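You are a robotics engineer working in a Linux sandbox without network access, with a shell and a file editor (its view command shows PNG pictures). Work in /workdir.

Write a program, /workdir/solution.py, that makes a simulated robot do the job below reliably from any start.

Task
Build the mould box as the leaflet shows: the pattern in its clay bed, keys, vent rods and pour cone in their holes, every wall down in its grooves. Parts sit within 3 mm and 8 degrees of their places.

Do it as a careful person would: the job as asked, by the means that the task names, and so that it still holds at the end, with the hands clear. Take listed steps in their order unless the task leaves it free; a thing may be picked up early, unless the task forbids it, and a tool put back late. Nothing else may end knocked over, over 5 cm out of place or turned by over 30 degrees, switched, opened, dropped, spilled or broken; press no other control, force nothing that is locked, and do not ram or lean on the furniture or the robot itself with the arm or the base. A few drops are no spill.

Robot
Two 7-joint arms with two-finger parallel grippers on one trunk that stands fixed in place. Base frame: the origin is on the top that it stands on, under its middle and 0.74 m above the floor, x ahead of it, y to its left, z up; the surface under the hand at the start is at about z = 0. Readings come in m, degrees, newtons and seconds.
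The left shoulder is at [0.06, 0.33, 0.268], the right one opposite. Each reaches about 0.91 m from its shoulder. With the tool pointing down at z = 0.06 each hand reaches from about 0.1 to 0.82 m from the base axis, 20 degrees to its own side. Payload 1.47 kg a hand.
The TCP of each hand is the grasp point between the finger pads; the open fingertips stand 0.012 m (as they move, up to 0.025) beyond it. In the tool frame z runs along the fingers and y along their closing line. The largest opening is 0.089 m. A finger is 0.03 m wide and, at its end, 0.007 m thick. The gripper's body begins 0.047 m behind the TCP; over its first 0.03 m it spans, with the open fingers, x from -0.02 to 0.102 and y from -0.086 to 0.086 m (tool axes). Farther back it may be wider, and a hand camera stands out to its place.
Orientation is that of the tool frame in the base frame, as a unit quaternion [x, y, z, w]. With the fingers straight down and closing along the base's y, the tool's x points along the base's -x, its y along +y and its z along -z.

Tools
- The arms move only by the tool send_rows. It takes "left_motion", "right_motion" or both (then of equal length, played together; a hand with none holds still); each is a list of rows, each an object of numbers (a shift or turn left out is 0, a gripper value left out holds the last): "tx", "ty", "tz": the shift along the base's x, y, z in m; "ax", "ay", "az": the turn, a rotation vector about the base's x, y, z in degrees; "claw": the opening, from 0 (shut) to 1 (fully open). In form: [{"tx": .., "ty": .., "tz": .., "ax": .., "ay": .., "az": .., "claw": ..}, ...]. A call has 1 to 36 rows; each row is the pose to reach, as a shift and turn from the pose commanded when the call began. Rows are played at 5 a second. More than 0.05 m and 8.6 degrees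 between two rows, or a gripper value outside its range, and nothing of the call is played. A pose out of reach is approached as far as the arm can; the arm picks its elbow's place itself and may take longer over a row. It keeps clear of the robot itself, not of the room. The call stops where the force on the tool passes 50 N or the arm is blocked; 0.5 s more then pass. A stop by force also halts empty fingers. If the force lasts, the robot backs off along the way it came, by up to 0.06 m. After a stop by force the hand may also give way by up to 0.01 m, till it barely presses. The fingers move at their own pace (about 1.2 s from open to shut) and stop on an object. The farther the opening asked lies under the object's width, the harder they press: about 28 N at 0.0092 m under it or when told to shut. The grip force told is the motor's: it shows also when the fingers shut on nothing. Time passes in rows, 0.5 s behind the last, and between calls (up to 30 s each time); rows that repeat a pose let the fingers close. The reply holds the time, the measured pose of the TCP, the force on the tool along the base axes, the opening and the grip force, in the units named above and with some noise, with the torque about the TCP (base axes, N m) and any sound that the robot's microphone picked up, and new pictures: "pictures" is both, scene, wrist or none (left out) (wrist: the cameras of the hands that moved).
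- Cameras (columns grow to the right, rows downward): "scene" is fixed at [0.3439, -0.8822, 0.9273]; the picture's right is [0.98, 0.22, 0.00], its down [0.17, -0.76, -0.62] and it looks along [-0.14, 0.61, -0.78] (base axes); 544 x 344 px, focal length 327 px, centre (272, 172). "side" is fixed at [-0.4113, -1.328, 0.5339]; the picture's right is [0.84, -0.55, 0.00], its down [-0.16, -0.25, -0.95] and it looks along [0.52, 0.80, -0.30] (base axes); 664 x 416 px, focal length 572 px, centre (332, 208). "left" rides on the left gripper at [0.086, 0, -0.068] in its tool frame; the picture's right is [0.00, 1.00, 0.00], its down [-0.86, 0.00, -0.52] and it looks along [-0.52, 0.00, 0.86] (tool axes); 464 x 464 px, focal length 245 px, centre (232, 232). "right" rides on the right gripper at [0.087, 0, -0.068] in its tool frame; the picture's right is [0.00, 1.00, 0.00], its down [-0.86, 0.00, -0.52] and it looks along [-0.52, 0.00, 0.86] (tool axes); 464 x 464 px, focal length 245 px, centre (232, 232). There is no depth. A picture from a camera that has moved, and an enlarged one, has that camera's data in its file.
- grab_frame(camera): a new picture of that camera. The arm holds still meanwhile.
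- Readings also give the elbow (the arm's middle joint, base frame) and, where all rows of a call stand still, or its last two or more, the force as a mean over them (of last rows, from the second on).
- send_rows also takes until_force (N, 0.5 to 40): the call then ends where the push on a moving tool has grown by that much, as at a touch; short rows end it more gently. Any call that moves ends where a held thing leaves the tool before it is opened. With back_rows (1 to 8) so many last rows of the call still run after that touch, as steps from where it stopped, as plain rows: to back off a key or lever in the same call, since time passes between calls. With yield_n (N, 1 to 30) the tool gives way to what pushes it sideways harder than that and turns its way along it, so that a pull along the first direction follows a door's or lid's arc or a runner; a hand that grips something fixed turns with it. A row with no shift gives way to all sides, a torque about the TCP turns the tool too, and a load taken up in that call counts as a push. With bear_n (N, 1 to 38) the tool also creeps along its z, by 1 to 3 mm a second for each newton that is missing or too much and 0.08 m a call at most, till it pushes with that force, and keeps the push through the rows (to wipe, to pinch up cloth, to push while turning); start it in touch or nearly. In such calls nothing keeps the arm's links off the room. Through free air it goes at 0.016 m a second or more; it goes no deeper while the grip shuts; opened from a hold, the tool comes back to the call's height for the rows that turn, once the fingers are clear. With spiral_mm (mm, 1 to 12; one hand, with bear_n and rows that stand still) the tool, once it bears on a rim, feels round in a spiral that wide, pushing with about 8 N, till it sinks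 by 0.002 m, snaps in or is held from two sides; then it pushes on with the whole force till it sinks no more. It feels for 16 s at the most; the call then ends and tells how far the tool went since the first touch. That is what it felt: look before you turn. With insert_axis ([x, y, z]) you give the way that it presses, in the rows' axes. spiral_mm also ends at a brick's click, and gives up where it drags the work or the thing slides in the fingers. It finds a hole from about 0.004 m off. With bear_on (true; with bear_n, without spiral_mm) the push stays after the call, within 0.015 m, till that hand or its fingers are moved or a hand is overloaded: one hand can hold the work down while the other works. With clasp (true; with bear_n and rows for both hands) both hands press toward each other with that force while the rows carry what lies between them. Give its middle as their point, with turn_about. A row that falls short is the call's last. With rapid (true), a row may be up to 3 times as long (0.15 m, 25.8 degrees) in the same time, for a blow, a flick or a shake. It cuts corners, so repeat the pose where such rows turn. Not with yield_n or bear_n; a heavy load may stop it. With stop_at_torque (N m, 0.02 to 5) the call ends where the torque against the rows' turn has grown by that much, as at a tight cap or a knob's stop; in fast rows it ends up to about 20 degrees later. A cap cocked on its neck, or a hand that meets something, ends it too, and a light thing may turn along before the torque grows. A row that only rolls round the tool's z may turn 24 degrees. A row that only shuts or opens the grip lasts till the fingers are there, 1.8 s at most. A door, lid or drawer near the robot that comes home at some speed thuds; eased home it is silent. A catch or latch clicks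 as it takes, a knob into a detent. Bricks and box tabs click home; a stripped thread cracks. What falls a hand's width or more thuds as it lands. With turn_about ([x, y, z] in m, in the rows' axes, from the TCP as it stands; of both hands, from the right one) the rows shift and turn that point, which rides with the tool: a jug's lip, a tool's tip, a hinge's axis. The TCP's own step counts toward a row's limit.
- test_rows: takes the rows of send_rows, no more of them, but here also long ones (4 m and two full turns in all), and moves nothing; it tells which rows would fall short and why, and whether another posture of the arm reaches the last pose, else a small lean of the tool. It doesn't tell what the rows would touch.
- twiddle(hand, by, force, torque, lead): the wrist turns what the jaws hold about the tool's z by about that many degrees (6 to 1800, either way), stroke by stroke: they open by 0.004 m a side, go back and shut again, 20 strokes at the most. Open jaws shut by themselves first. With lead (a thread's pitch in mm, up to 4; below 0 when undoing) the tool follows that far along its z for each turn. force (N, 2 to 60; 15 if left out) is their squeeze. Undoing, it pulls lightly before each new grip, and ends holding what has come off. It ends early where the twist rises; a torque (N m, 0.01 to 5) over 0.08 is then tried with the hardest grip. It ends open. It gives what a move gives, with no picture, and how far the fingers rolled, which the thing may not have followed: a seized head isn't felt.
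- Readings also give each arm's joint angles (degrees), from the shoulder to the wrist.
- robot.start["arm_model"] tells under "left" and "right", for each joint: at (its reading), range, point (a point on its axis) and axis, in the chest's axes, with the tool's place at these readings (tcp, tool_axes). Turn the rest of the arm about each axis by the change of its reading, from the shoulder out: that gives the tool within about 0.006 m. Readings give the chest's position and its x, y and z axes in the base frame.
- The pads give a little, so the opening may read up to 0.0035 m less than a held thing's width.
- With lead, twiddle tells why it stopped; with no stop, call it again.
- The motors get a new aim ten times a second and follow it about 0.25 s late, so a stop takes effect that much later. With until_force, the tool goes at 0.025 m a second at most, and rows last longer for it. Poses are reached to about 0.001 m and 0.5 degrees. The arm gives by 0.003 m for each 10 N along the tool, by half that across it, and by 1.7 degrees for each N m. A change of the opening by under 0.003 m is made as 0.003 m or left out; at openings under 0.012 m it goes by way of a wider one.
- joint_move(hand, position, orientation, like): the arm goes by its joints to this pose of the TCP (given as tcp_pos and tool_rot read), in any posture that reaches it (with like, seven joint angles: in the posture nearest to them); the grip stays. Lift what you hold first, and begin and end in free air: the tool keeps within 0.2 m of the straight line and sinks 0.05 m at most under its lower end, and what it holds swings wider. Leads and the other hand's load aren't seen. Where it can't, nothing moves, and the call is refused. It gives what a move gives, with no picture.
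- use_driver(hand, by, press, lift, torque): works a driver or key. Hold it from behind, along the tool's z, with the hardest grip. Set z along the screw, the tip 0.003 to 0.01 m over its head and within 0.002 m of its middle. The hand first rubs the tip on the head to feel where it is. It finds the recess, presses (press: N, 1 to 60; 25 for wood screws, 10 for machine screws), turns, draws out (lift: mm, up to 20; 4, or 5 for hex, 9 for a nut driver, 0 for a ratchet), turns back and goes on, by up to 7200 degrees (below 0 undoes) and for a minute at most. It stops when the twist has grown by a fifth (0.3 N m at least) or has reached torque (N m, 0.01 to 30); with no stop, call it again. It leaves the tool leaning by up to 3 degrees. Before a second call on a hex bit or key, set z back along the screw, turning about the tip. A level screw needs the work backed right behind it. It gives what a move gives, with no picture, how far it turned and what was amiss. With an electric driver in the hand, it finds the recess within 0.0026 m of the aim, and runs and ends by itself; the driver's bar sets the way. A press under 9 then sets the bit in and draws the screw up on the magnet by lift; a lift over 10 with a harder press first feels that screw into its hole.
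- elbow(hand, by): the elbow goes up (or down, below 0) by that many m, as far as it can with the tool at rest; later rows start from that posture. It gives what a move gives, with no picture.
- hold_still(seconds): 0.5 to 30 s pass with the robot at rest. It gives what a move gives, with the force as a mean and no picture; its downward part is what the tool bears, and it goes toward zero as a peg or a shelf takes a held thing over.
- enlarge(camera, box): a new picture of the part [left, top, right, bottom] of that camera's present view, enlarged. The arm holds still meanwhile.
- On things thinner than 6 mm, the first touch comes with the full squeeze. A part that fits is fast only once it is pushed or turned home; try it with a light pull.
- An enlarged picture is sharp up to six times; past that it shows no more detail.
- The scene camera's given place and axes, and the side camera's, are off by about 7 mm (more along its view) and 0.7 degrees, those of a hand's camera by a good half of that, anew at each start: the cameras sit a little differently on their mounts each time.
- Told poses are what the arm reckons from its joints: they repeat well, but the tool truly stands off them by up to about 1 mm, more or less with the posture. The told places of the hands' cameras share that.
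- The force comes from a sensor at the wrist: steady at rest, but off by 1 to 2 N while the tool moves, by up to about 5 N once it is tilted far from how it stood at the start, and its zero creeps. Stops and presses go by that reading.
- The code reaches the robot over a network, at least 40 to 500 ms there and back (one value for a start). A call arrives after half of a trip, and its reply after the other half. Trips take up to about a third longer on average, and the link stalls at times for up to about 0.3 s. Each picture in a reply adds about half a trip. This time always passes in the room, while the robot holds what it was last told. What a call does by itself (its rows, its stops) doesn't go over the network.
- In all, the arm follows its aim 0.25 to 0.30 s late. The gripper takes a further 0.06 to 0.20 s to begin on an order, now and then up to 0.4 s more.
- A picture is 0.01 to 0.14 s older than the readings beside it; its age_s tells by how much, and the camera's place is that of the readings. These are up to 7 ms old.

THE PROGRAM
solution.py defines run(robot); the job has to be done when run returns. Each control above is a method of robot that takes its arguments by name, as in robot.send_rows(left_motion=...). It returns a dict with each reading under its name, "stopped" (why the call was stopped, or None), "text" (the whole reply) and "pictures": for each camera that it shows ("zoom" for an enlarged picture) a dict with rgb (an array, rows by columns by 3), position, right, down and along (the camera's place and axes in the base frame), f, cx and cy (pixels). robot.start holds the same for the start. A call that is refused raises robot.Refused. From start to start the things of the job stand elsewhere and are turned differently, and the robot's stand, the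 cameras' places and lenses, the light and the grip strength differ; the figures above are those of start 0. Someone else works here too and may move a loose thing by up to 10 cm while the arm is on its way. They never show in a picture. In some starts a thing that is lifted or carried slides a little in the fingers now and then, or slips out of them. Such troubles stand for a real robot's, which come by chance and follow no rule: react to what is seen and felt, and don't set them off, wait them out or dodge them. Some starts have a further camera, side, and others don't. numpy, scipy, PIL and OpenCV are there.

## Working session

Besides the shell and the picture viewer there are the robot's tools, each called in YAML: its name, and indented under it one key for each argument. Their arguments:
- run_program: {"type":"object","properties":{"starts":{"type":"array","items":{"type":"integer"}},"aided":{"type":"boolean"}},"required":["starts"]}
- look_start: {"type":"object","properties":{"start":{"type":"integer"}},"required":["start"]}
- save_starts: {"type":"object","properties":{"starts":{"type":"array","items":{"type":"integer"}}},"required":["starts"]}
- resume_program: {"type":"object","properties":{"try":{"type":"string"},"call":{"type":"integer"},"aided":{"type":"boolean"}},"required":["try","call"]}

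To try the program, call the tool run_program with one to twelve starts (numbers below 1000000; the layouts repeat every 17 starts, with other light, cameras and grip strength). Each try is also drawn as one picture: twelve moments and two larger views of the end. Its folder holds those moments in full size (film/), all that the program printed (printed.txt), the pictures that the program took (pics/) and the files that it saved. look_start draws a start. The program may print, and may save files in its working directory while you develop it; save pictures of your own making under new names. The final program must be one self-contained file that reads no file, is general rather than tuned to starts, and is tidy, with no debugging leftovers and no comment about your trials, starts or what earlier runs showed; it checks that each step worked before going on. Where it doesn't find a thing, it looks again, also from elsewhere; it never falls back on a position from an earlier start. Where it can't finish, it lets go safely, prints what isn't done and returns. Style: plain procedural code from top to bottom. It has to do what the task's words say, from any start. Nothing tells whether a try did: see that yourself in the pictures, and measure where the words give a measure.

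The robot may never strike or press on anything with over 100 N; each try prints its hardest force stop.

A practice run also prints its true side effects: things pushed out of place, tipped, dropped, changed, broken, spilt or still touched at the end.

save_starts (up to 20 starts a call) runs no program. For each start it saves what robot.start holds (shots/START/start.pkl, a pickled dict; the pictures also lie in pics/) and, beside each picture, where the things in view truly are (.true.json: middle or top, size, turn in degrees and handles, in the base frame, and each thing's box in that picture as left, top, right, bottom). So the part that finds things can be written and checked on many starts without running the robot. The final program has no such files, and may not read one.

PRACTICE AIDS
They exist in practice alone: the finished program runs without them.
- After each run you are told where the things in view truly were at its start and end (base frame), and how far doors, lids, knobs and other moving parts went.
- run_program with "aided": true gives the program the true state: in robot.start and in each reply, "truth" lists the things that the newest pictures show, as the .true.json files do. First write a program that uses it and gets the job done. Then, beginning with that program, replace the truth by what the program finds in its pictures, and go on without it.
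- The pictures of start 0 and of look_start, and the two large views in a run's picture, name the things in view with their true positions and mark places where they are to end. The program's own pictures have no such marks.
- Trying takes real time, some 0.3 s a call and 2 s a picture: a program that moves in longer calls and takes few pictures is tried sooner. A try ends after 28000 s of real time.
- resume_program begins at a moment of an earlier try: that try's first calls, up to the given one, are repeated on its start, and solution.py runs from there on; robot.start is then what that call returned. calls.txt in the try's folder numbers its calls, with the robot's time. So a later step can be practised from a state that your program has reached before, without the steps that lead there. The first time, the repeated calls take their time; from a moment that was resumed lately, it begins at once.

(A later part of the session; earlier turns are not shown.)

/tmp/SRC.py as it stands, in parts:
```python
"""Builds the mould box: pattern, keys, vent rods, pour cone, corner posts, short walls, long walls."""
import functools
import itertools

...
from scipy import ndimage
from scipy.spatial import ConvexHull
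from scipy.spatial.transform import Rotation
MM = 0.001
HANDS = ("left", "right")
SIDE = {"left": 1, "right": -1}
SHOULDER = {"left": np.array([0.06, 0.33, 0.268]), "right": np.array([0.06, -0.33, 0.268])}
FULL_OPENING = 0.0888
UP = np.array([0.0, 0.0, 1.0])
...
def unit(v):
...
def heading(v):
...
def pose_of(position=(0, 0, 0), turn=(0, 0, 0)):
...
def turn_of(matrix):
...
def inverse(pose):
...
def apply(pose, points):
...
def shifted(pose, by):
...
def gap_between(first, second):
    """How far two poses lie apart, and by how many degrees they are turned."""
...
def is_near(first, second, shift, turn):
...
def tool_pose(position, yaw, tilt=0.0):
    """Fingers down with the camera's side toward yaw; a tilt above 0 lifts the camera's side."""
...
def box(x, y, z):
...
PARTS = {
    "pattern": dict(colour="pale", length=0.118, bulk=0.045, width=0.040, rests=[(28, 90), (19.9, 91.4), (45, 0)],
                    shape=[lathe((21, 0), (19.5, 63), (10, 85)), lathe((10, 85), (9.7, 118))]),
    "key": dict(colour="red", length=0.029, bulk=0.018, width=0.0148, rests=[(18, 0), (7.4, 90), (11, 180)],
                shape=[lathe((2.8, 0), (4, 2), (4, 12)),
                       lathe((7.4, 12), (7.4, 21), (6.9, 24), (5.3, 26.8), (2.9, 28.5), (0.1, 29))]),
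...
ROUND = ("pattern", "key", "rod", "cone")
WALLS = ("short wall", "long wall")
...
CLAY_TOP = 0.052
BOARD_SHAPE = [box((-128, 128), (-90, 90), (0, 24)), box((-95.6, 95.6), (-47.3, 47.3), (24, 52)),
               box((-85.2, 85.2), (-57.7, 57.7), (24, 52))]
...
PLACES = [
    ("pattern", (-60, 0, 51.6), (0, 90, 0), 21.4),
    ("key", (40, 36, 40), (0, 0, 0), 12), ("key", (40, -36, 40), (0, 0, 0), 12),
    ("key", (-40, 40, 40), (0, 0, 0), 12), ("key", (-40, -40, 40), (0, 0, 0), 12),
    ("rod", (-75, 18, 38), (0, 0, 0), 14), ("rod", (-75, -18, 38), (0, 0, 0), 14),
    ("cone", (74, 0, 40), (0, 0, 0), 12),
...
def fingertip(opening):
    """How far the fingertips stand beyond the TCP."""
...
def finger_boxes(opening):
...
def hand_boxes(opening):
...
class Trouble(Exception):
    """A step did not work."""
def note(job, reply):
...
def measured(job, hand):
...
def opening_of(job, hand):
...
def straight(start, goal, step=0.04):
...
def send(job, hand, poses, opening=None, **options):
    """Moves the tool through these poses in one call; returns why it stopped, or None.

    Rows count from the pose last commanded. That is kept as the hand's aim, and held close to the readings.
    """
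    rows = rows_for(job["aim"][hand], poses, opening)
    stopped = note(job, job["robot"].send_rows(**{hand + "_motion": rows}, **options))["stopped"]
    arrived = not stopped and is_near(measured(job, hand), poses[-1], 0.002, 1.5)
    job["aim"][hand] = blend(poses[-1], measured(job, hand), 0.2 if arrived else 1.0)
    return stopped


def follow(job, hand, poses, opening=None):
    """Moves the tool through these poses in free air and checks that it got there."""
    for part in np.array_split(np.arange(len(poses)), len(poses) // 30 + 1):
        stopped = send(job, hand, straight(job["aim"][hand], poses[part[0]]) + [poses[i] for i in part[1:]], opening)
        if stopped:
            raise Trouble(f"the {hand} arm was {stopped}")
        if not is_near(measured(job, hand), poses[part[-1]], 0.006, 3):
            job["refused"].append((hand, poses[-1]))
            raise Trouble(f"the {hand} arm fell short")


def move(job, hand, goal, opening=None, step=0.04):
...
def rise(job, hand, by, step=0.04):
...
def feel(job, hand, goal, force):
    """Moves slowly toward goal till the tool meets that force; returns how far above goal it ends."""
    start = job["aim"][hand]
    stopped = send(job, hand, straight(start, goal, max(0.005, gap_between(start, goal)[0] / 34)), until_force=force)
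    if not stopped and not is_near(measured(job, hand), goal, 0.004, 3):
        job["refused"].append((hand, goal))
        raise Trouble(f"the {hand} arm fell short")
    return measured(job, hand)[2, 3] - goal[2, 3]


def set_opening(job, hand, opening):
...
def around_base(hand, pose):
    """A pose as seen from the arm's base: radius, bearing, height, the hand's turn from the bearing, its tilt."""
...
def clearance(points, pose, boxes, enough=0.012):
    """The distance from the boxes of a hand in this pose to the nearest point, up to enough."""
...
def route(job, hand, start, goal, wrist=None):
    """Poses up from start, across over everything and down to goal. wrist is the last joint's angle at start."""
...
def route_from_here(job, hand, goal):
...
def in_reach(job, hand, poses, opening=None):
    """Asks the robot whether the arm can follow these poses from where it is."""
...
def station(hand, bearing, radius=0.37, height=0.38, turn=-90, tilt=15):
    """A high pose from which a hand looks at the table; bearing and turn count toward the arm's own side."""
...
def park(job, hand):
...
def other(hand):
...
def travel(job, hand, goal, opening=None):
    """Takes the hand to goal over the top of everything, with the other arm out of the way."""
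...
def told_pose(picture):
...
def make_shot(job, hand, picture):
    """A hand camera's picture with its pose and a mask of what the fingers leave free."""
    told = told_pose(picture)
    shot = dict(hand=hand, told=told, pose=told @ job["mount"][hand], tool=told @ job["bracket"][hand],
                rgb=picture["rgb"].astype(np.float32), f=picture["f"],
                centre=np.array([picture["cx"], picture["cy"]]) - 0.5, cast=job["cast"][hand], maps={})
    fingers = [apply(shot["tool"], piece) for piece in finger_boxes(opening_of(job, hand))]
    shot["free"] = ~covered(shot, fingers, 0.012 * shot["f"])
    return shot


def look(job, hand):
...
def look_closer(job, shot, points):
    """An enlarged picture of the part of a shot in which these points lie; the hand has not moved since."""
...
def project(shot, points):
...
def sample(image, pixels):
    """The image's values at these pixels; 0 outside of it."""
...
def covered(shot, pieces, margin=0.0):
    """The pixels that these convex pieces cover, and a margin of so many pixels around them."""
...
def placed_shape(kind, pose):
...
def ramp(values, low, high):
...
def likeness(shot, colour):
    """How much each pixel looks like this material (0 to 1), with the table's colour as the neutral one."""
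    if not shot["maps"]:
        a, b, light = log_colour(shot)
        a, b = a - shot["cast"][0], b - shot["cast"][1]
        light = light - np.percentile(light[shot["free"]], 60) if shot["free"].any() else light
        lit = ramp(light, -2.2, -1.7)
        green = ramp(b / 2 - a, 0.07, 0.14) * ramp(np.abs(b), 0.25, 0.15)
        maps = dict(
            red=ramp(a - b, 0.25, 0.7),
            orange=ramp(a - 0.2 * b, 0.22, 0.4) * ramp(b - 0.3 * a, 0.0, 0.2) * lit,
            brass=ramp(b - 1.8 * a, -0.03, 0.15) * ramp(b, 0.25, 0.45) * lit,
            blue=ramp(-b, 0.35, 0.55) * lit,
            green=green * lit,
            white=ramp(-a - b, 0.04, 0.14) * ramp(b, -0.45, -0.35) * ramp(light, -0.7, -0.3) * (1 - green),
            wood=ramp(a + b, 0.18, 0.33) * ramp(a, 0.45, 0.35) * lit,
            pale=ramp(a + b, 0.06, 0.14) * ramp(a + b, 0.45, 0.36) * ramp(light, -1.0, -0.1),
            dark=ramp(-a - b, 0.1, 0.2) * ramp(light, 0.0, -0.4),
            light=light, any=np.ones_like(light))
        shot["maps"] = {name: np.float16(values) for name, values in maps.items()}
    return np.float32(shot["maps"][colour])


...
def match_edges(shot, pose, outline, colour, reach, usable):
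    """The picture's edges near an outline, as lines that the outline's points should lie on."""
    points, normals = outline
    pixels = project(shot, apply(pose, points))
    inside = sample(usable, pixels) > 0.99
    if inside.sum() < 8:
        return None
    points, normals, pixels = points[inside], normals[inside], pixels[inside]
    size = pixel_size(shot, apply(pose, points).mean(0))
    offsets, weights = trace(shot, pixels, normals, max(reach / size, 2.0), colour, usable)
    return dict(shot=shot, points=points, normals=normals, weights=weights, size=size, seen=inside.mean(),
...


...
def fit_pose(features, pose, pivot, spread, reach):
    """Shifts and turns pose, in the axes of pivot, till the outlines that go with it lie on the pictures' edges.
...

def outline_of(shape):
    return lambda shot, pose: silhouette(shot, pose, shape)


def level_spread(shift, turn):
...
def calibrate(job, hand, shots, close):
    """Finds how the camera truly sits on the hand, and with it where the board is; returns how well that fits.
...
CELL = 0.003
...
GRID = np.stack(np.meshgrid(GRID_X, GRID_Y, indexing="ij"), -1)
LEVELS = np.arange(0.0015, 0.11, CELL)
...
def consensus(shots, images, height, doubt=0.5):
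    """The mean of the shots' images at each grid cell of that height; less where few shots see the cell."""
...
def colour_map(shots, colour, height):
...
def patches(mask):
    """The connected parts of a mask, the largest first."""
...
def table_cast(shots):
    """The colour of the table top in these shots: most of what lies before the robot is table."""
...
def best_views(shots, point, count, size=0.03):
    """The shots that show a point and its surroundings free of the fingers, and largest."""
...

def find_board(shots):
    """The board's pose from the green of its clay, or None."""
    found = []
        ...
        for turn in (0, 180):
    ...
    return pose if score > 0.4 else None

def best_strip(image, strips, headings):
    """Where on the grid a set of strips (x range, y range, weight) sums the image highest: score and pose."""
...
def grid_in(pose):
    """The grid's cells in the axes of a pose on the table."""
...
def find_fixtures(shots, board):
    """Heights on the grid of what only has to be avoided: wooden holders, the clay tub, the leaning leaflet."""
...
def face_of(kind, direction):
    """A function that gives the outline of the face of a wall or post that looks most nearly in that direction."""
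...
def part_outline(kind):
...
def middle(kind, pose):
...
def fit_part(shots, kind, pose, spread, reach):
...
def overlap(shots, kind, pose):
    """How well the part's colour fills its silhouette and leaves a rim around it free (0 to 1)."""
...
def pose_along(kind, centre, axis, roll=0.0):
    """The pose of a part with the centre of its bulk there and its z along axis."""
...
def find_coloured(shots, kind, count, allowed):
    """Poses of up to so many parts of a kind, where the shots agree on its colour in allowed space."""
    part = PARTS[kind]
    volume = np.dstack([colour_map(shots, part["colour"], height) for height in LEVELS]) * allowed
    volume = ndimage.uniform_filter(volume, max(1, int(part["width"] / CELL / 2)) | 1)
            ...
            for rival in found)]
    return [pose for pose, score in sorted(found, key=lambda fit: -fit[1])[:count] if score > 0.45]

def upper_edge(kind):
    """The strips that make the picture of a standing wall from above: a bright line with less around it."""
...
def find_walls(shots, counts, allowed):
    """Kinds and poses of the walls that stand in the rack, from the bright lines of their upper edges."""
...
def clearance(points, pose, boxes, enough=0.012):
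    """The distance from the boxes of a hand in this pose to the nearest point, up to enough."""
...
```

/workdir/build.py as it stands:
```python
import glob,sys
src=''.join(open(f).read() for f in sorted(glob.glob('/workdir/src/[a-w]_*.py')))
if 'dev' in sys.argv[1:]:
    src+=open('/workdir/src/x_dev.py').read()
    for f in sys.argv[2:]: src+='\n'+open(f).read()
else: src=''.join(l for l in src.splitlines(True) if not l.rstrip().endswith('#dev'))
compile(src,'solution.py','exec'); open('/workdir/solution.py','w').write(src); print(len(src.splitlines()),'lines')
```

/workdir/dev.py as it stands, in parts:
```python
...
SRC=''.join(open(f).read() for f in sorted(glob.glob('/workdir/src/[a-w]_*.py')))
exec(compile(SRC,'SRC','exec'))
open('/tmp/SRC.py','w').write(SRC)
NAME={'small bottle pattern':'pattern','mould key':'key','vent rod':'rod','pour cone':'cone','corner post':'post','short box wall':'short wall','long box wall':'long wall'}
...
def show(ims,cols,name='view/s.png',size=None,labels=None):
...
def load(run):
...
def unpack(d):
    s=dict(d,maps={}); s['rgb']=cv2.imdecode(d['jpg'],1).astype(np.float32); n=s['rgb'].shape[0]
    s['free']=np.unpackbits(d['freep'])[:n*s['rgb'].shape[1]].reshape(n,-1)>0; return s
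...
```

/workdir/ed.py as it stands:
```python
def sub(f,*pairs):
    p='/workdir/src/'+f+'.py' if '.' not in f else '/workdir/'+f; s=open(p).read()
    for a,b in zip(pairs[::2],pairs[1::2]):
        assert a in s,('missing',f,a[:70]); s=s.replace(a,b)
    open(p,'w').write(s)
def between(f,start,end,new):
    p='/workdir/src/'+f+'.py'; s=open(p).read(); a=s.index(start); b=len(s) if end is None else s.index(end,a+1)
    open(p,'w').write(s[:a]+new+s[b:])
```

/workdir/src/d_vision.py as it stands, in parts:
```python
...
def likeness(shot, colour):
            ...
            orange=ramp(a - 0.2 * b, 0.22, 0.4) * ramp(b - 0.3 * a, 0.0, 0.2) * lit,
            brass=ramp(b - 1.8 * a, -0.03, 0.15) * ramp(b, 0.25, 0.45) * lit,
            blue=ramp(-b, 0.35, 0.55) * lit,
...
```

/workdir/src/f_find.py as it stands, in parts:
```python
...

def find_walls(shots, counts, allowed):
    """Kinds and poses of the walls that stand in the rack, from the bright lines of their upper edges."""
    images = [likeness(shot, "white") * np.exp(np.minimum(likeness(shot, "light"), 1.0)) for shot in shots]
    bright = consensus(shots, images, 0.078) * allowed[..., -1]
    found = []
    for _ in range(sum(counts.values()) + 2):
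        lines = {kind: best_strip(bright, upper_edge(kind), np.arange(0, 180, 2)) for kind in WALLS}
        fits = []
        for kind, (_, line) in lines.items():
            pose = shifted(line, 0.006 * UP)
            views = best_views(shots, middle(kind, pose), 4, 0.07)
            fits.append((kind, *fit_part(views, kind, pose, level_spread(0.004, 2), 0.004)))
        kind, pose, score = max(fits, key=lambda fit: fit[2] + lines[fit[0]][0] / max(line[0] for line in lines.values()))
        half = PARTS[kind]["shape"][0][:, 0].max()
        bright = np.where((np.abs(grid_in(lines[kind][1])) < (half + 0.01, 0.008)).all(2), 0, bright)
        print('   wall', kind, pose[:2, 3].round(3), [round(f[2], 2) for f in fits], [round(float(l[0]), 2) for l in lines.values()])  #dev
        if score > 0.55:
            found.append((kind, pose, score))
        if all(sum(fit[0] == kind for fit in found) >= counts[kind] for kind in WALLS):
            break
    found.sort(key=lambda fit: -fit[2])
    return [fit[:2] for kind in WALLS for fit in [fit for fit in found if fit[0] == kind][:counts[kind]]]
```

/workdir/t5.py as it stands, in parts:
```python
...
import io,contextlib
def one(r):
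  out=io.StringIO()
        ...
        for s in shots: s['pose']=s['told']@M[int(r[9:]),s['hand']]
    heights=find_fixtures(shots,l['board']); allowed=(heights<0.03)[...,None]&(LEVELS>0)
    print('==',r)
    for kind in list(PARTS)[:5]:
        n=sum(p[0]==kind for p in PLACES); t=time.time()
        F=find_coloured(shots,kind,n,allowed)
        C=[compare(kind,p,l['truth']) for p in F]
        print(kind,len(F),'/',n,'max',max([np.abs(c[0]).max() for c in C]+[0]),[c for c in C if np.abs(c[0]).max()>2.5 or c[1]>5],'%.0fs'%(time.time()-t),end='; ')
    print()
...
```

```bash
cd /workdir && python3 - <<'E'
from ed import *
sub('d_vision','brass=ramp(b - 1.8 * a, -0.03, 0.15) * ramp(b, 0.25, 0.45) * lit','brass=ramp(b - 1.8 * a, -0.12, 0.04) * ramp(b - a, 0.1, 0.26) * ramp(b, 0.25, 0.45) * lit')
between('f_find','def find_walls(',None,'''def find_walls(shots, counts, allowed):
    """Kinds and poses of the walls that stand in the rack, from the bright lines of their upper edges."""
    images = [likeness(shot, "white") * np.exp(np.minimum(likeness(shot, "light"), 1.0)) for shot in shots]
    bright = consensus(shots, images, 0.078) * allowed[..., -1]
    found = []
    for kind, enough in (("long wall", 0.75), ("short wall", 0.55)):
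        untried, half = bright.copy(), PARTS[kind]["shape"][0][:, 0].max()
        for _ in range(counts[kind] + 2):
            if sum(wall[0] == kind for wall in found) >= counts[kind]:
                break
            _, line = best_strip(untried, upper_edge(kind), np.arange(0, 180, 2))
            guess = shifted(line, 0.006 * UP)
            pose, score = fit_part(best_views(shots, middle(kind, guess), 4, 0.07), kind, guess, level_spread(0.004, 2), 0.004)
            strip = (np.abs(grid_in(line)) < (half + 0.01, 0.008)).all(2)
            untried[strip] = 0
            print('   wall', kind, pose[:2, 3].round(3), round(score, 2))  #dev
            if score > enough:
                bright[strip] = 0
                found.append((kind, pose))
    return found
''')
sub('t5.py',"'%.0fs'%(time.time()-t)","SC[-n-2:]")
sub('t5.py',"def one(r):","import dev\nSC=[]\n_p=pose_from_cloud\ndef _q(*a):\n    r=_p(*a); SC.append(round(r[1],2)); return r\ndev.pose_from_cloud=_q\ndef one(r):")
sub('t5.py',"t=time.time()","SC.clear()")
E
time python3 t5.py 0 011_start{0,2,3,4,5,6} 2>&1 | cut -c1-420 | sed 's/(\[[^)]*8[34].[0-9], 0.0)//'
```

```text
== 011_start0
pattern 1 / 1 max 0.9 [] [np.float64(0.94)]; key 4 / 4 max 1.4 [] [np.float64(0.92), np.float64(0.87), np.float64(0.88), np.float64(0.84)]; rod 2 / 2 max 0.5 [] [np.float64(0.71), np.float64(0.75)]; cone 1 / 1 max 0.8 [] [np.float64(0.91)]; post 4 / 4 max 1.2 [] [np.float64(0.91), np.float64(0.91), np.float64(0.89), np.float64(0.92)]; 
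   wall long wall [0.183 0.056] 0.99
   wall long wall [0.218 0.042] 1.0
   wall short wall [0.112 0.085] 0.97
   wall short wall [0.147 0.07 ] 1.0
[('l', [-0.4, 0.9, -0.0]), ('l', [34.8, -13.3, -0.0]), ('s', [-0.7, -0.2, -0.0]), ('s', [-0.6, 0.3, -0.0])]
== 011_start2
pattern 1 / 1 max 0.9 [] [np.float64(0.89)]; key 4 / 4 max 2.5 [] [np.float64(0.93), np.float64(0.92), np.float64(0.93), np.float64(0.77)]; rod 2 / 2 max 1.0 [] [np.float64(0.67), np.float64(0.16), np.float64(0.15), np.float64(0.67)]; cone 1 / 1 max 1.0 [] [np.float64(0.23), np.float64(0.21), np.float64(0.21)]; post 4 / 4 max 1.2 [] [np.float64(0.88), np.float64(0.88), np.float64(0.85), n
   wall long wall [0.309 0.101] 0.97
   wall long wall [0.273 0.114] 1.0
   wall short wall [0.203 0.141] 0.87
   wall short wall [0.238 0.128] 1.0
[('l', [34.6, -14.1, -0.0]), ('l', [-0.6, -1.0, -0.0]), ('s', [-0.3, -0.9, -0.0]), ('s', [-1.1, -0.4, -0.0])]
== 011_start3
pattern 1 / 1 max 0.4 [] [np.float64(0.95)]; key 4 / 4 max 1.6 [] [np.float64(0.9), np.float64(0.97), np.float64(0.86), np.float64(0.87)]; rod 2 / 2 max 0.3 [] [np.float64(0.61), np.float64(0.6), np.float64(0.61), np.float64(0.25)]; cone 1 / 1 max 0.3 [] [np.float64(0.99)]; post 4 / 4 max 0.9 [] [np.float64(0.92), np.float64(0.9), np.float64(0.84), np.float64(0.92)]; 
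   wall long wall [0.309 0.065] 1.0
   wall long wall [0.274 0.081] 1.0
   wall short wall [0.205 0.113] 0.98
   wall short wall [0.239 0.097] 1.0
[('l', [34.5, -16.5, -0.0]), ('l', [-0.2, -0.7, -0.0]), ('s', [-0.3, -1.1, -0.0]), ('s', [-0.9, -0.8, -0.0])]
== 011_start4
pattern 1 / 1 max 0.8 [] [np.float64(0.95)]; key 4 / 4 max 1.8 [] [np.float64(0.95), np.float64(0.93), np.float64(0.93), np.float64(0.85)]; rod 2 / 2 max 0.4 [] [np.float64(0.54), np.float64(0.56), np.float64(0.4), np.float64(0.15)]; cone 1 / 1 max 0.4 [] [np.float64(0.89)]; post 4 / 4 max 1.3 [] [np.float64(0.88), np.float64(0.92), np.float64(0.93), np.float64(0.82)]; 
   wall long wall [0.351 0.225] 0.99
   wall long wall [0.389 0.224] 0.99
   wall short wall [0.313 0.226] 1.0
   wall short wall [0.275 0.227] 0.95
[('l', [-1.1, 0.0, -0.0]), ('l', [36.8, -0.9, -0.0]), ('s', [-1.1, -0.8, -0.0]), ('s', [-1.0, -0.5, -0.0])]
== 011_start5
pattern 1 / 1 max 0.2 [] [np.float64(0.97)]; key 4 / 4 max 0.9 [] [np.float64(0.95), np.float64(0.94), np.float64(0.92), np.float64(0.92)]; rod 2 / 2 max 0.2 [] [np.float64(0.53), np.float64(0.43), np.float64(0.35), np.float64(0.31)]; cone 1 / 1 max 0.5 [] [np.float64(0.94)]; post 4 / 4 max 0.7 [] [np.float64(0.79), np.float64(0.9), np.float64(0.82), np.float64(0.92)]; 
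   wall long wall [0.338 0.414] 1.0
   wall long wall [0.302 0.403] 0.99
   wall short wall [0.266 0.392] 0.99
   wall short wall [0.229 0.381] 0.97
[('l', [36.1, 11.1, -0.0]), ('l', [-0.2, 0.0, -0.0]), ('s', [0.5, -0.0, -0.0]), ('s', [0.4, -0.1, -0.0])]
== 011_start6
pattern 1 / 1 max 0.7 [] [np.float64(0.97)]; key 4 / 4 max 1.3 [] [np.float64(0.92), np.float64(0.87), np.float64(0.85), np.float64(0.81)]; rod 2 / 2 max 1.1 [] [np.float64(0.6), np.float64(0.65), np.float64(0.64), np.float64(0.24)]; cone 1 / 1 max 1.3 [] [np.float64(0.99)]; post 4 / 4 max 1.4 [] [np.float64(0.88), np.float64(0.89), np.float64(0.89), np.float64(0.89)]; 
   wall long wall [0.262 0.254] 1.0
   wall long wall [0.226 0.242] 0.94
   wall short wall [0.19  0.231] 0.99
   wall short wall [0.154 0.219] 0.78
[('l', [35.0, 11.0, -0.0]), ('l', [-0.9, -0.6, -0.0]), ('s', [-1.1, -0.2, -0.0]), ('s', [-0.3, -0.9, -0.0])]
real	0m55.650s
user	1m47.920s
sys	0m1.357s
```

```bash
cd /workdir && python3 summ.py | cut -c1-330 | head -40; cat runs/011_start*/printed.txt | grep ' check ' | sed 's/.* q \([0-9.]*\) \([0-9.]*\).*/\1/' | sort | uniq -c | head -20; python3 -c "
import json;d=json.load(open('shots/0/pics/000_scene.true.json')) if __import__('os').path.exists('shots/0/pics/000_scene.true.json') else None;print(str(d)[:1500])"; ls shots/0 shots/0/*
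```

```text
== 0 ['scene', 'right', 'left', 'side'] [0.4627, -0.0097, 0.2779] [0.0894, -0.7296, 0.3067] [0.0, 1.0, 0.0, 0.0] [0.0, 1.0, 0.0, 0.0] [0.0, -0.0001, 0.2681] [ 0.3439 -0.8822  0.9273]
   moulding board (0.256, 0.18, 0.052) 0 (0.0, 0.052) (0.277, -0.216, -41)
   small bottle pattern (0.042, 0.042, 0.118) 90 (0.007, 0.049) (0.39, -0.444, -174)
   mould key (0.015, 0.015, 0.029) 0 (0.0, 0.029) (0.451, -0.451, -174) (0.395, -0.602, -19) (0.02, -0.433, -48) (0.167, -0.527, 87)
   vent rod (0.006, 0.006, 0.06) 0 (0.006, 0.066) (0.296, -0.41, -90) (0.296, -0.455, -90)
   pour cone (0.029, 0.029, 0.058) 0 (0.0, 0.058) (0.131, -0.439, 47)
   corner post (0.026, 0.026, 0.088) 0 (0.0, 0.088) (0.37, 0.265, 113) (0.397, 0.171, -152) (0.461, 0.138, 91) (0.387, 0.077, 9)
   short box wall (0.111, 0.006, 0.072) 0 (0.006, 0.078) (0.113, 0.085, -113) (0.148, 0.07, -113)
   long box wall (0.187, 0.006, 0.072) 0 (0.006, 0.078) (0.183, 0.055, -113)
== 1 ['scene', 'right', 'left', 'side'] [0.3723, 0.1202, 0.3321] [0.3725, -0.1219, 0.3544] [0.0, 1.0, 0.0, 0.0] [0.001, 1.0, 0.0, -0.001] [-0.0001, -0.0, 0.2679] [-0.0912 -0.0071  0.783 ]
   moulding board (0.256, 0.18, 0.052) 0 (0.0, 0.052) (0.357, -0.042, -88)
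   small bottle pattern (0.042, 0.042, 0.118) 90 (0.007, 0.049) (0.395, -0.326, 165)
   mould key (0.015, 0.015, 0.029) 90 (-0.001, 0.016) (0.313, -0.393, -111)
   mould key (0.015, 0.015, 0.029) 0 (0.0, 0.029) (0.427, -0.472, -70) (0.379, -0.204, -146) (0.149, -0.136, 155)
   vent rod (0.006, 0.006, 0.06) 0 (0.006, 0.066) (0.292, -0.295, -103) (0.281, -0.339, -103)
   pour cone (0.029, 0.029, 0.058) 0 (0.0, 0.058) (0.346, -0.443, -175)
   corner post (0.026, 0.026, 0.088) 0 (0.0, 0.088) (0.514, 0.248, 0) (0.225, 0.008, 93) (0.354, 0.397, -159) (0.57, 0.332, 93)
   short box wall (0.111, 0.006, 0.072) 0 (0.006, 0.078) (0.186, 0.232, -68) (0.222, 0.246, -68)
   long box wall (0.187, 0.006, 0.072) 0 (0.006, 0.078) (0.257, 0.261, -68)
== 2 ['scene', 'right', 'left', 'side'] [0.4625, 0.0073, 0.3187] [0.2522, -0.6815, 0.3329] [0.0, 1.0, 0.0, 0.0] [0.0, 1.0, 0.0, 0.0] [0.0001, 0.0001, 0.2681] [ 0.5111 -0.9492  0.7418]
   moulding board (0.256, 0.18, 0.052) 0 (0.0, 0.052) (0.228, -0.142, -3)
   small bottle pattern (0.042, 0.042, 0.118) 90 (0.007, 0.049) (0.341, -0.459, -166)
   mould key (0.015, 0.015, 0.029) 0 (0.0, 0.029) (0.297, -0.587, -93) (0.257, -0.31, 176) (0.43, -0.187, -180) (0.346, -0.319, 71)
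   vent rod (0.006, 0.006, 0.06) 0 (0.006, 0.066) (0.212, -0.387, -78) (0.222, -0.431, -78)
   pour cone (0.029, 0.029, 0.058) 0 (0.0, 0.058) (0.038, -0.436, -87)
   corner post (0.026, 0.026, 0.088) 0 (0.0, 0.088) (0.087, 0.056, -134) (0.397, -0.134, -98) (0.407, 0.016, -50) (0.421, 0.244, 5)
   short box wall (0.111, 0.006, 0.072) 0 (0.006, 0.078) (0.203, 0.142, -111) (0.239, 0.128, -111)
   long box wall (0.187, 0.006, 0.072) 0 (0.006, 0.078) (0.274, 0.115, -111)
== 3 ['scene', 'right', 'left', 'side'] [0.457, 0.0709, 0.2569] [0.3952, -0.3305, 0.3122] [0.0, 1.0, -0.001, 0.0] [0.0, 1.0, -0.001, 0.0] [-0.0001, 0.0, 0.2679] [ 0.1412 -0.8948  0.6064]
   moulding board (0.256, 0.18, 0.052) 0 (0.0, 0.052) (0.337, -0.175, -88)
   small bottle pattern (0.042, 0.042, 0.118) 90 (0.007, 0.049) (0.433, -0.383, -171)
   mould key (0.015, 0.015, 0.029) 0 (0.0, 0.029) (0.203, -0.293, 95) (0.484, -0.154, -25) (0.133, -0.4, -53) (0.431, -0.523, -83)
   vent rod (0.006, 0.006, 0.06) 0 (0.006, 0.066) (0.346, -0.36, -90) (0.346, -0.405, -90)
   pour cone (0.029, 0.029, 0.058) 0 (0.0, 0.058) (0.512, -0.361, 115)
   corner post (0.026, 0.026, 0.088) 0 (0.0, 0.088) (0.513, -0.104, -58) (0.127, -0.122, 88) (0.462, 0.227, 175) (0.52, -0.026, 102)
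   short box wall (0.111, 0.006, 0.072) 0 (0.006, 0.078) (0.205, 0.114, -115) (0.24, 0.098, -115)
   long box wall (0.187, 0.006, 0.072) 0 (0.006, 0.078) (0.274, 0.082, -115)
== 4 ['scene', 'right', 'left', 'side'] [0.3434, 0.1876, 0.3343] [0.375, -0.112, 0.3545] [0.0, 1.0, 0.0, 0.0] [0.0, 1.0, 0.0, 0.0] [0.0001, -0.0, 0.268] [ 0.2534 -0.7968  0.7914]
   moulding board (0.256, 0.18, 0.052) 0 (0.0, 0.052) (0.343, -0.118, -105)
   small bottle pattern (0.042, 0.042, 0.118) 90 (0.007, 0.049) (0.479, -0.357, 163)
      4 0.00
      1 0.17
      1 0.20
      1 0.70
      1 0.72
      1 0.74
      1 0.75
      3 0.76
      5 0.77
      8 0.78
      2 0.80
      4 0.81
      1 0.82
      2 0.84
      3 0.86
      3 0.87
      1 0.88
      6 0.89
      6 0.90
      6 0.91
{'time_s': 0.0, 'things': [{'name': 'moulding board', 'centre': [0.277, -0.216, 0.026], 'size': [0.256, 0.18, 0.052], 'yaw': -41.0, 'tilt': 0, 'foot_top_z': [0.0, 0.052], 'box': [256, 149, 344, 226]}, {'name': 'small bottle pattern', 'centre': [0.39, -0.444, 0.028], 'size': [0.042, 0.042, 0.118], 'yaw': -174.0, 'tilt': 90, 'foot_top_z': [0.007, 0.049], 'box': [317, 228, 333, 270]}, {'name': 'mould key', 'centre': [0.451, -0.451, 0.015], 'size': [0.015, 0.015, 0.029], 'yaw': -174.0, 'tilt': 0, 'foot_top_z': [0.0, 0.029]}, {'name': 'mould key', 'centre': [0.395, -0.602, 0.015], 'size': [0.015, 0.015, 0.029], 'yaw': -19.0, 'tilt': 0, 'foot_top_z': [0.0, 0.029], 'box': [314, 302, 320, 309]}, {'name': 'mould key', 'centre': [0.02, -0.433, 0.015], 'size': [0.015, 0.015, 0.029], 'yaw': -48.0, 'tilt': 0, 'foot_top_z': [0.0, 0.029]}, {'name': 'mould key', 'centre': [0.167, -0.527, 0.015], 'size': [0.015, 0.015, 0.029], 'yaw': 87.0, 'tilt': 0, 'foot_top_z': [0.0, 0.029]}, {'name': 'vent rod', 'centre': [0.296, -0.41, 0.036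], 'size': [0.006, 0.006, 0.06], 'yaw': -90.0, 'tilt': 0, 'foot_top_z': [0.006, 0.066]}, {'name': 'vent rod', 'centre': [0.296, -0.455, 0.036], 'size': [0.006, 0.006, 0.06], 'yaw': -90.0, 'tilt': 0, 'foot_top_z': [0.006, 0.066]}, {'name': 'pour cone', 'centre': [0.131, -0.439, 0.029], 'size': [0.029, 0.029, 0.058], 'yaw': 47.0, 'tilt': 0, 'foot_top_z': [0.0, 0.058], 'box': [234, 221, 244, 236]}, {'name': 'corner post', 'centre': [0.37, 0.265, 0.044], 'size': [0.026, 0
shots/0/start.pkl

shots/0:
pics
start.pkl

shots/0/pics:
000_left.json
000_left.png
000_left.true.json
000_right.json
000_right.png
000_right.true.json
000_scene.json
000_scene.png
000_scene.true.json
000_side.json
000_side.png
000_side.true.json
```

```bash
cd /workdir && python3 summ.py | grep 'moulding board' | sed 's/.*0.052) //' | tr '\n' ' '; cat > t10.py <<'E'
from dev import *
import json
ims=[]
for s in range(17):
    T={}
    for f in glob.glob(f'shots/{s}/pics/*.true.json'):
        for t in json.load(open(f))['things']: T[t['name'],tuple(t['centre'])]=t
    im=np.full((330,190,3),255,np.uint8)
    P=lambda p:np.int32(np.c_[(np.asarray(p)[:,0]+.1)*240,(.68-np.asarray(p)[:,1])*240])
    for c in ((.06,.33),(.06,-.33),(0,0)): cv2.circle(im,tuple(P([c])[0].tolist()),14,(150,150,150),-1)
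    for t in T.values():
        k=NAME.get(t['name']); sx,sy,sz=t['size']
        if t['tilt']>45: sx=sz
        c=apply(pose_of(t['centre'],(0,0,t['yaw'])),[(a*max(sx,.012)/2,b*max(sy,.008)/2,0) for a,b in((1,1),(1,-1),(-1,-1),(-1,1))])
        cv2.fillConvexPoly(im,P(c),{'key':(255,0,0),'post':(255,140,0),'cone':(0,0,255),'rod':(150,150,0),None:(0,150,0),'pattern':(200,160,130)}.get(k,(0,0,0)))
    cv2.putText(im,str(s),(3,13),0,.5,(0,0,0)); im[:,-1]=0; im[-1]=0; ims.append(im)
show(ims,9)
E
python3 t10.py
```

```text
(0.277, -0.216, -41) (0.357, -0.042, -88) (0.228, -0.142, -3) (0.337, -0.175, -88) (0.343, -0.118, -105) (0.334, 0.12, 75) (0.333, -0.039, -101) (0.351, -0.134, 169) (0.343, 0.072, -79) (0.352, -0.061, -87) (0.358, -0.219, 92) (0.276, 0.11, 3) (0.191, -0.117, -71) (0.244, -0.148, -89) (0.235, -0.018, -92) (0.326, -0.037, 99) (0.37, -0.011, -10) 
```

View /workdir/view/s.png

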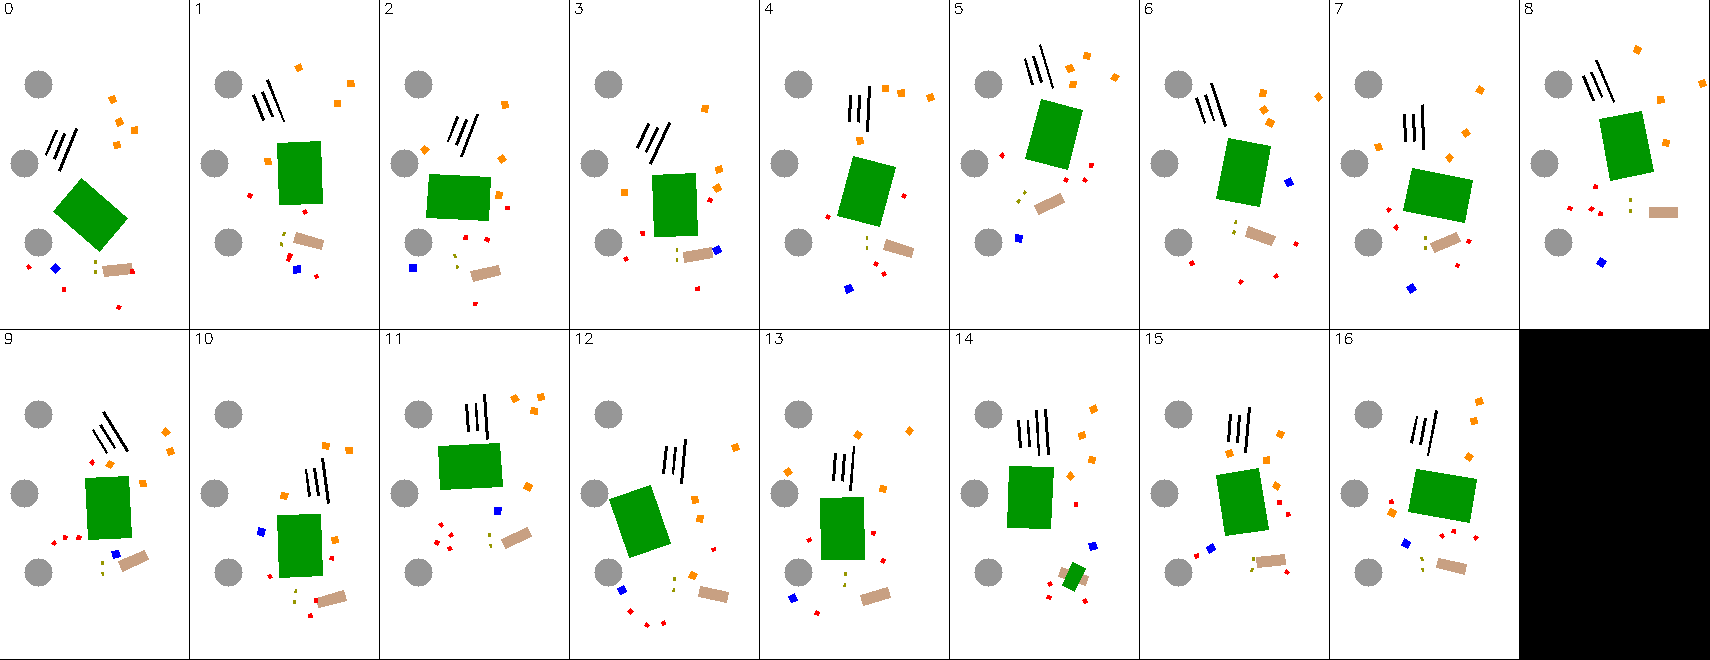

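```bash
cd /workdir && cat > src/g_plan.py <<'E'


# ---------------------------------------------------------------- choosing grips

# Ways to hold a part: the tool's tilts from the part's z (degrees); the height of a point on the part's axis, how far
# it lies from the fingertips and from the pads' middle line toward the part's top (mm); a cost.
# The costly ones are for parts that have fallen over.
GRIPS = {
    "pattern": [((90,), 49, 7, 0, 0), ((90,), 49, 2.5, 0, 3), ((45,), 45, 0, 6, 4)],
    "key": [((0,), 19, 5.5, 0, 0), ((20, 35), 19, 4, -9, 0), ((35,), 17, 0, 8, 4), ((45,), 17, 0, 6.7, 4),
            ((55,), 17, 0, 4.5, 4), ((90,), 17, 6, 0, 4), ((125, 135), 16.5, 0, 0, 4), ((180,), 16, 4, 0, 4)],
    "rod": [((0, 20, 35), 49, 20, 0, 0), ((0, 20, 35), 49, 11, 0, 1), ((35, 45, 55), 46, 0, 12.5, 4),
            ((90,), 30, 2.5, 0, 4)],
    "cone": [((0, 20, 35), 53, 20, 0, 0), ((0, 20, 35), 53, 8, 0, 1), ((25, 35, 45), 40, 0, 0, 4),
             ((80,), 48, 9, 0, 4), ((125, 135), 52, 0, 9, 4), ((180,), 45, 10, 0, 4)],
    "post": [((0, 20, 35), 77, 20, 0, 0), ((0, 20, 35), 77, 11, 0, 1), ((35, 45, 55), 62, 0, 0, 4),
             ((90,), 44, 9, 0, 4)],
    "short wall": [((0, 20, 35), 61, 12, 0, 0)],
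    "long wall": [((0, 20, 35), 61, 12, 0, 0)],
}
HOVER = 0.035


def surface_points(pieces):
    points = []
    for piece in pieces:
        axes = [np.linspace(low, high, int((high - low) / CELL) + 2) for low, high in zip(piece.min(0), piece.max(0))]
        lattice = np.stack(np.meshgrid(*axes), -1).reshape(-1, 3)
        planes = ConvexHull(piece).equations
        height = (lattice @ planes[:, :3].T + planes[:, 3]).max(1)
        points += [piece, lattice[(height < 1e-6) & (height > -0.7 * CELL)]]
    return np.vstack(points)


@functools.lru_cache(None)
def surface_of(kind):
    return surface_points(BOARD_SHAPE if kind == "board" else PARTS[kind]["shape"])


def fixture_points(heights):
    """Points on the fixtures of a height map, and on the robot's own bases and mast."""
    for centre, radius, height in [(SHOULDER[hand][:2], 0.064, 0.012) for hand in HANDS] + [((0, 0), 0.05, 0.3)]:
        heights = np.maximum(heights, height * (np.linalg.norm(GRID - centre, axis=2) < radius))
    points = [np.c_[GRID[heights > 0], heights[heights > 0]]]
    for level in np.arange(0.006, 0.3, 0.012):
        rim = (heights > level) & ~ndimage.binary_erosion(heights > level)
        points.append(np.c_[GRID[rim], np.full(rim.sum(), level)])
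    return np.vstack(points)


def seat_of(job, place):
    return job["board"] @ place["pose"]


def known_parts(job, but=None):
    """Kind and pose of each part that lies about or is built in, except the thing or place but."""
    return ([(thing["kind"], thing["pose"]) for thing in job["things"] if thing is not but]
            + [(place["kind"], seat_of(job, place)) for place in job["places"] if place["filled"] and place is not but])


def obstacles_for(job, thing):
    """Points on all that stands about besides this thing: those of the board, and the rest."""
    rest = [apply(pose, surface_of(kind)) for kind, pose in known_parts(job, thing)]
    return apply(job["board"], surface_of("board")), np.vstack(rest + [job["fixtures"]])


def crowding(obstacles, pose, openings):
    """The cost of a hand's nearness to things; infinite where it would touch them or the table."""
    boxes = [piece for opening in openings for piece in hand_boxes(opening)]
    lowest = apply(pose, np.array(boxes))[..., 2].min(1)
    if lowest.min() < -0.002 or lowest[len(finger_boxes(0)):len(hand_boxes(0))].min() < 0.004:
        return np.inf
    board, rest = (clearance(points, pose, boxes) for points in obstacles)
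    if min(board, rest) < 0.0005:
        return np.inf
    return 4 * (1 - rest / 0.012) ** 3 + (1 - board / 0.012) ** 3


def strain(job, hand, pose):
    """The cost of a pose for an arm; infinite where it can hardly be reached."""
    wrist = pose[:3, 3] - 0.24 * pose[:3, 2]
    if wrist[2] < 0.14 or abs(pose[2, 1]) > 0.5:
        return np.inf
    _, bearing, _, turn, tilt = around_base(hand, pose)
    reach, apart = (np.hypot(*(wrist - SHOULDER[arm])[:2]) for arm in (hand, other(hand)))
    if not 0.155 < reach < 0.74 or apart < 0.17 or abs(turn) > 150 or abs(bearing) > 125:
        return np.inf
    limits = [ramp(reach, 0.23, 0.155), ramp(reach, 0.6, 0.74), ramp(apart, 0.25, 0.17), ramp(abs(turn), 95, 150),
              ramp(-SIDE[hand] * bearing, 45, 70)]
    failures = sum(arm == hand and is_near(pose, failed, 0.04, 20) for arm, failed in job["failed"])
    return 3 * np.square(limits).sum() + abs(turn) / 300 + abs(tilt) / 15 + 10 * abs(pose[2, 1]) + 4 * failures


def is_upright(pose):
    return pose[2, 2] > 0.999


def is_plumb(pose):
    return abs(pose[2, 2]) > 0.999


def turned(pose, turns):
    return [pose @ pose_of(turn=(0, 0, turn)) for turn in turns]


def alike_poses(kind, pose):
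    """The poses that such a part can't be told apart in."""
    if kind in ROUND and is_plumb(pose):
        return turned(pose, range(0, 360, 15))
    if kind in ROUND:
        pose = pose_along(kind, apply(pose, [0, 0, PARTS[kind]["bulk"]]), pose[:3, 2])
    poses = turned(pose, (0,) if kind == "post" else (0, 180))
    if kind in ("rod", "post") and not is_upright(pose):
        axis = unit(np.array([1, kind == "post", 0], float))
        poses += [alike @ pose_of((0, 0, PARTS[kind]["length"]), 180 * axis) for alike in poses]
    return poses


def grips_for(kind):
    """Tool poses in a part's frame in which the hand may hold it, each with its cost."""
    tip, grips = fingertip(PARTS[kind]["width"]), []
    sides = (0, 90, 180, 270) if kind == "post" else (0,)
    alongs = (0, 26, -26) if kind in WALLS else (0,)
    for tilts, height, depth, offset, cost in GRIPS[kind]:
        for tilt, side, along in itertools.product(np.union1d(tilts, np.negative(tilts)), sides, alongs):
            pads = pose_of((-np.sign(tilt) * offset * MM, 0, depth * MM - tip))
            grips.append((tool_pose((along * MM, 0, height * MM), side, tilt) @ pads, cost + abs(along) / 50))
    return grips


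def open_seats(job, thing):
    """The open places as targets for a part. A post has to stand before its grooves can be seen."""
    kind = thing["kind"]
    return [dict(place=place, pose=pose, depth=place["depth"], cost=0.0) for place in job["places"]
            if place["kind"] == kind and not place["filled"] and (kind != "post" or is_upright(thing["pose"]))
            for pose in alike_poses(kind, seat_of(job, place))]


def free_spots(job, thing):
    """Targets on the table where a part can be set down, to be gripped anew or by the other hand."""
    kind = thing["kind"]
    spots = np.array(list(itertools.product(np.arange(0.14, 0.47, 0.04), np.arange(-0.48, 0.5, 0.04))))
    room = KDTree(np.vstack(obstacles_for(job, thing))[:, :2]).query(spots)[0]
    costs = [3 * ramp(free, 0.11, 0.04) + 3 * np.linalg.norm(spot - job["board"][:2, 3])
             + sum(min(strain(job, hand, tool_pose((*spot, 0.05), heading(spot - SHOULDER[hand][:2]))), 3) for hand in HANDS)
             for spot, free in zip(spots, room)]
    targets = []
    for index in [index for index in np.argsort(costs) if room[index] > 0.04][:14]:
        poses = [(pose, 0) for pose in turned(pose_of((*spots[index], 0)), range(0, 360, 30)) if kind != "pattern"]
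        height, slope = next(rest for rest in PARTS[kind]["rests"][::-1] if rest[1] % 180)
        if room[index] > 0.03 + PARTS[kind]["length"] / 2 and (kind == "pattern" or not is_upright(thing["pose"])):
            for hand, side in itertools.product(HANDS, (90, -90)):
                lean = pose_of(turn=(0, 0, heading(spots[index] - SHOULDER[hand][:2]) + side)) @ pose_of(turn=(0, slope, 0))
                lying = pose_along(kind, (*spots[index], height * MM), lean[:3, 2])
                poses += [(pose, 12) for pose in turned(lying, (0, 180))]
        targets += [dict(place=None, pose=pose, depth=0.0, cost=costs[index] + cost) for pose, cost in poses]
    return targets


def release_gap(job, kind, target, tool):
    """How far above its seat a part has to be let go so that the fingertips stay over the clay."""
    if target["place"] is None:
        return 0.0
    return max(0.0, CLAY_TOP + 0.001 - apply(tool, np.vstack(finger_boxes(PARTS[kind]["width"])))[:, 2].min())


def hover_over(kind, pose, tool):
    """The pose over a grip from which the hand looks at the part and comes down."""
    top = np.vstack(placed_shape(kind, pose))[:, 2].max()
    tips = apply(tool, np.vstack(finger_boxes(PARTS[kind]["width"])))[:, 2].min()
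    return shifted(tool, UP * (top + HOVER - tips))


def weigh_pick(kind, pick, obstacles):
    """Adds the cost of the room that the fingers have at a pick, and chooses how far they open."""
    width = PARTS[kind]["width"]
    cost, pick["opening"] = min((crowding(obstacles, pick["tool"], [width + play]) + extra, width + play)
                                for play, extra in ((0.012, 0), (0.006, 1.5)))
    pick["cost"] += cost


def weigh_put(job, kind, put, obstacles):
    """Adds the cost of the room that the fingers have at a target."""
    width, put["gap"] = PARTS[kind]["width"], release_gap(job, kind, put, put["tool"])
    put["cost"] += np.inf if put["gap"] > 0.45 * put["depth"] else 100 * put["gap"] + crowding(
        obstacles, shifted(put["tool"], UP * put["gap"]), [width, width + 0.006])


def out_of_reach(job, hand, kind, pick, put):
    """Asks the robot about the way to a pick and on to a target; returns the end that it can't reach, or None."""
    park(job, other(hand))
    over_part, over_target = hover_over(kind, pick["pose"], pick["tool"]), shifted(put["tool"], UP * (put["depth"] + HOVER))
    fetch = route_from_here(job, hand, over_part) + straight(over_part, shifted(pick["tool"], -0.012 * UP), 0.02)
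    bring = route(job, hand, over_part, over_target) + straight(over_target, shifted(put["tool"], -0.012 * UP), 0.02)
    pick["reached"] = pick.get("reached") or in_reach(job, hand, fetch, pick["opening"])
    if not pick["reached"]:
        return pick
    return None if in_reach(job, hand, fetch + [over_part] + bring, pick["opening"]) else put


def cheapest_first(ends):
    return sorted((end for end in ends if end["cost"] < np.inf), key=lambda end: end["cost"])


def choose_plan(job, thing, targets):
    """The cheapest way to take a part to one of these targets that an arm can follow, or None."""
    def ends_for(hand, grip, ends):
        return cheapest_first(dict(end, tool=end["pose"] @ grip, cost=end["cost"] + strain(job, hand, end["pose"] @ grip))
                              for end in ends)

    kind, obstacles, ways, refusals = thing["kind"], obstacles_for(job, thing), [], 0
    sources = [dict(pose=pose, cost=0.0) for pose in alike_poses(kind, thing["pose"])]
    for hand, (grip, cost) in itertools.product(HANDS, grips_for(kind)):
        picks = ends_for(hand, grip, sources)
        ways.append(dict(hand=hand, cost=cost + 0.4 * (hand != job["working"]), picks=picks,
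                         puts=ends_for(hand, grip, targets) if picks else []))
    while refusals < 60:
        ways = [way for way in ways if way["picks"] and way["puts"]]
        if not ways:
            break
        way = min(ways, key=lambda way: way["cost"] + way["picks"][0]["cost"] + way["puts"][0]["cost"])
        hand, pick, put, changed = way["hand"], way["picks"][0], way["puts"][0], [way]
        if "opening" not in pick:
            weigh_pick(kind, pick, obstacles)
        elif "gap" not in put:
            weigh_put(job, kind, put, obstacles)
        else:
            refused = out_of_reach(job, hand, kind, pick, put)
            if refused is None:
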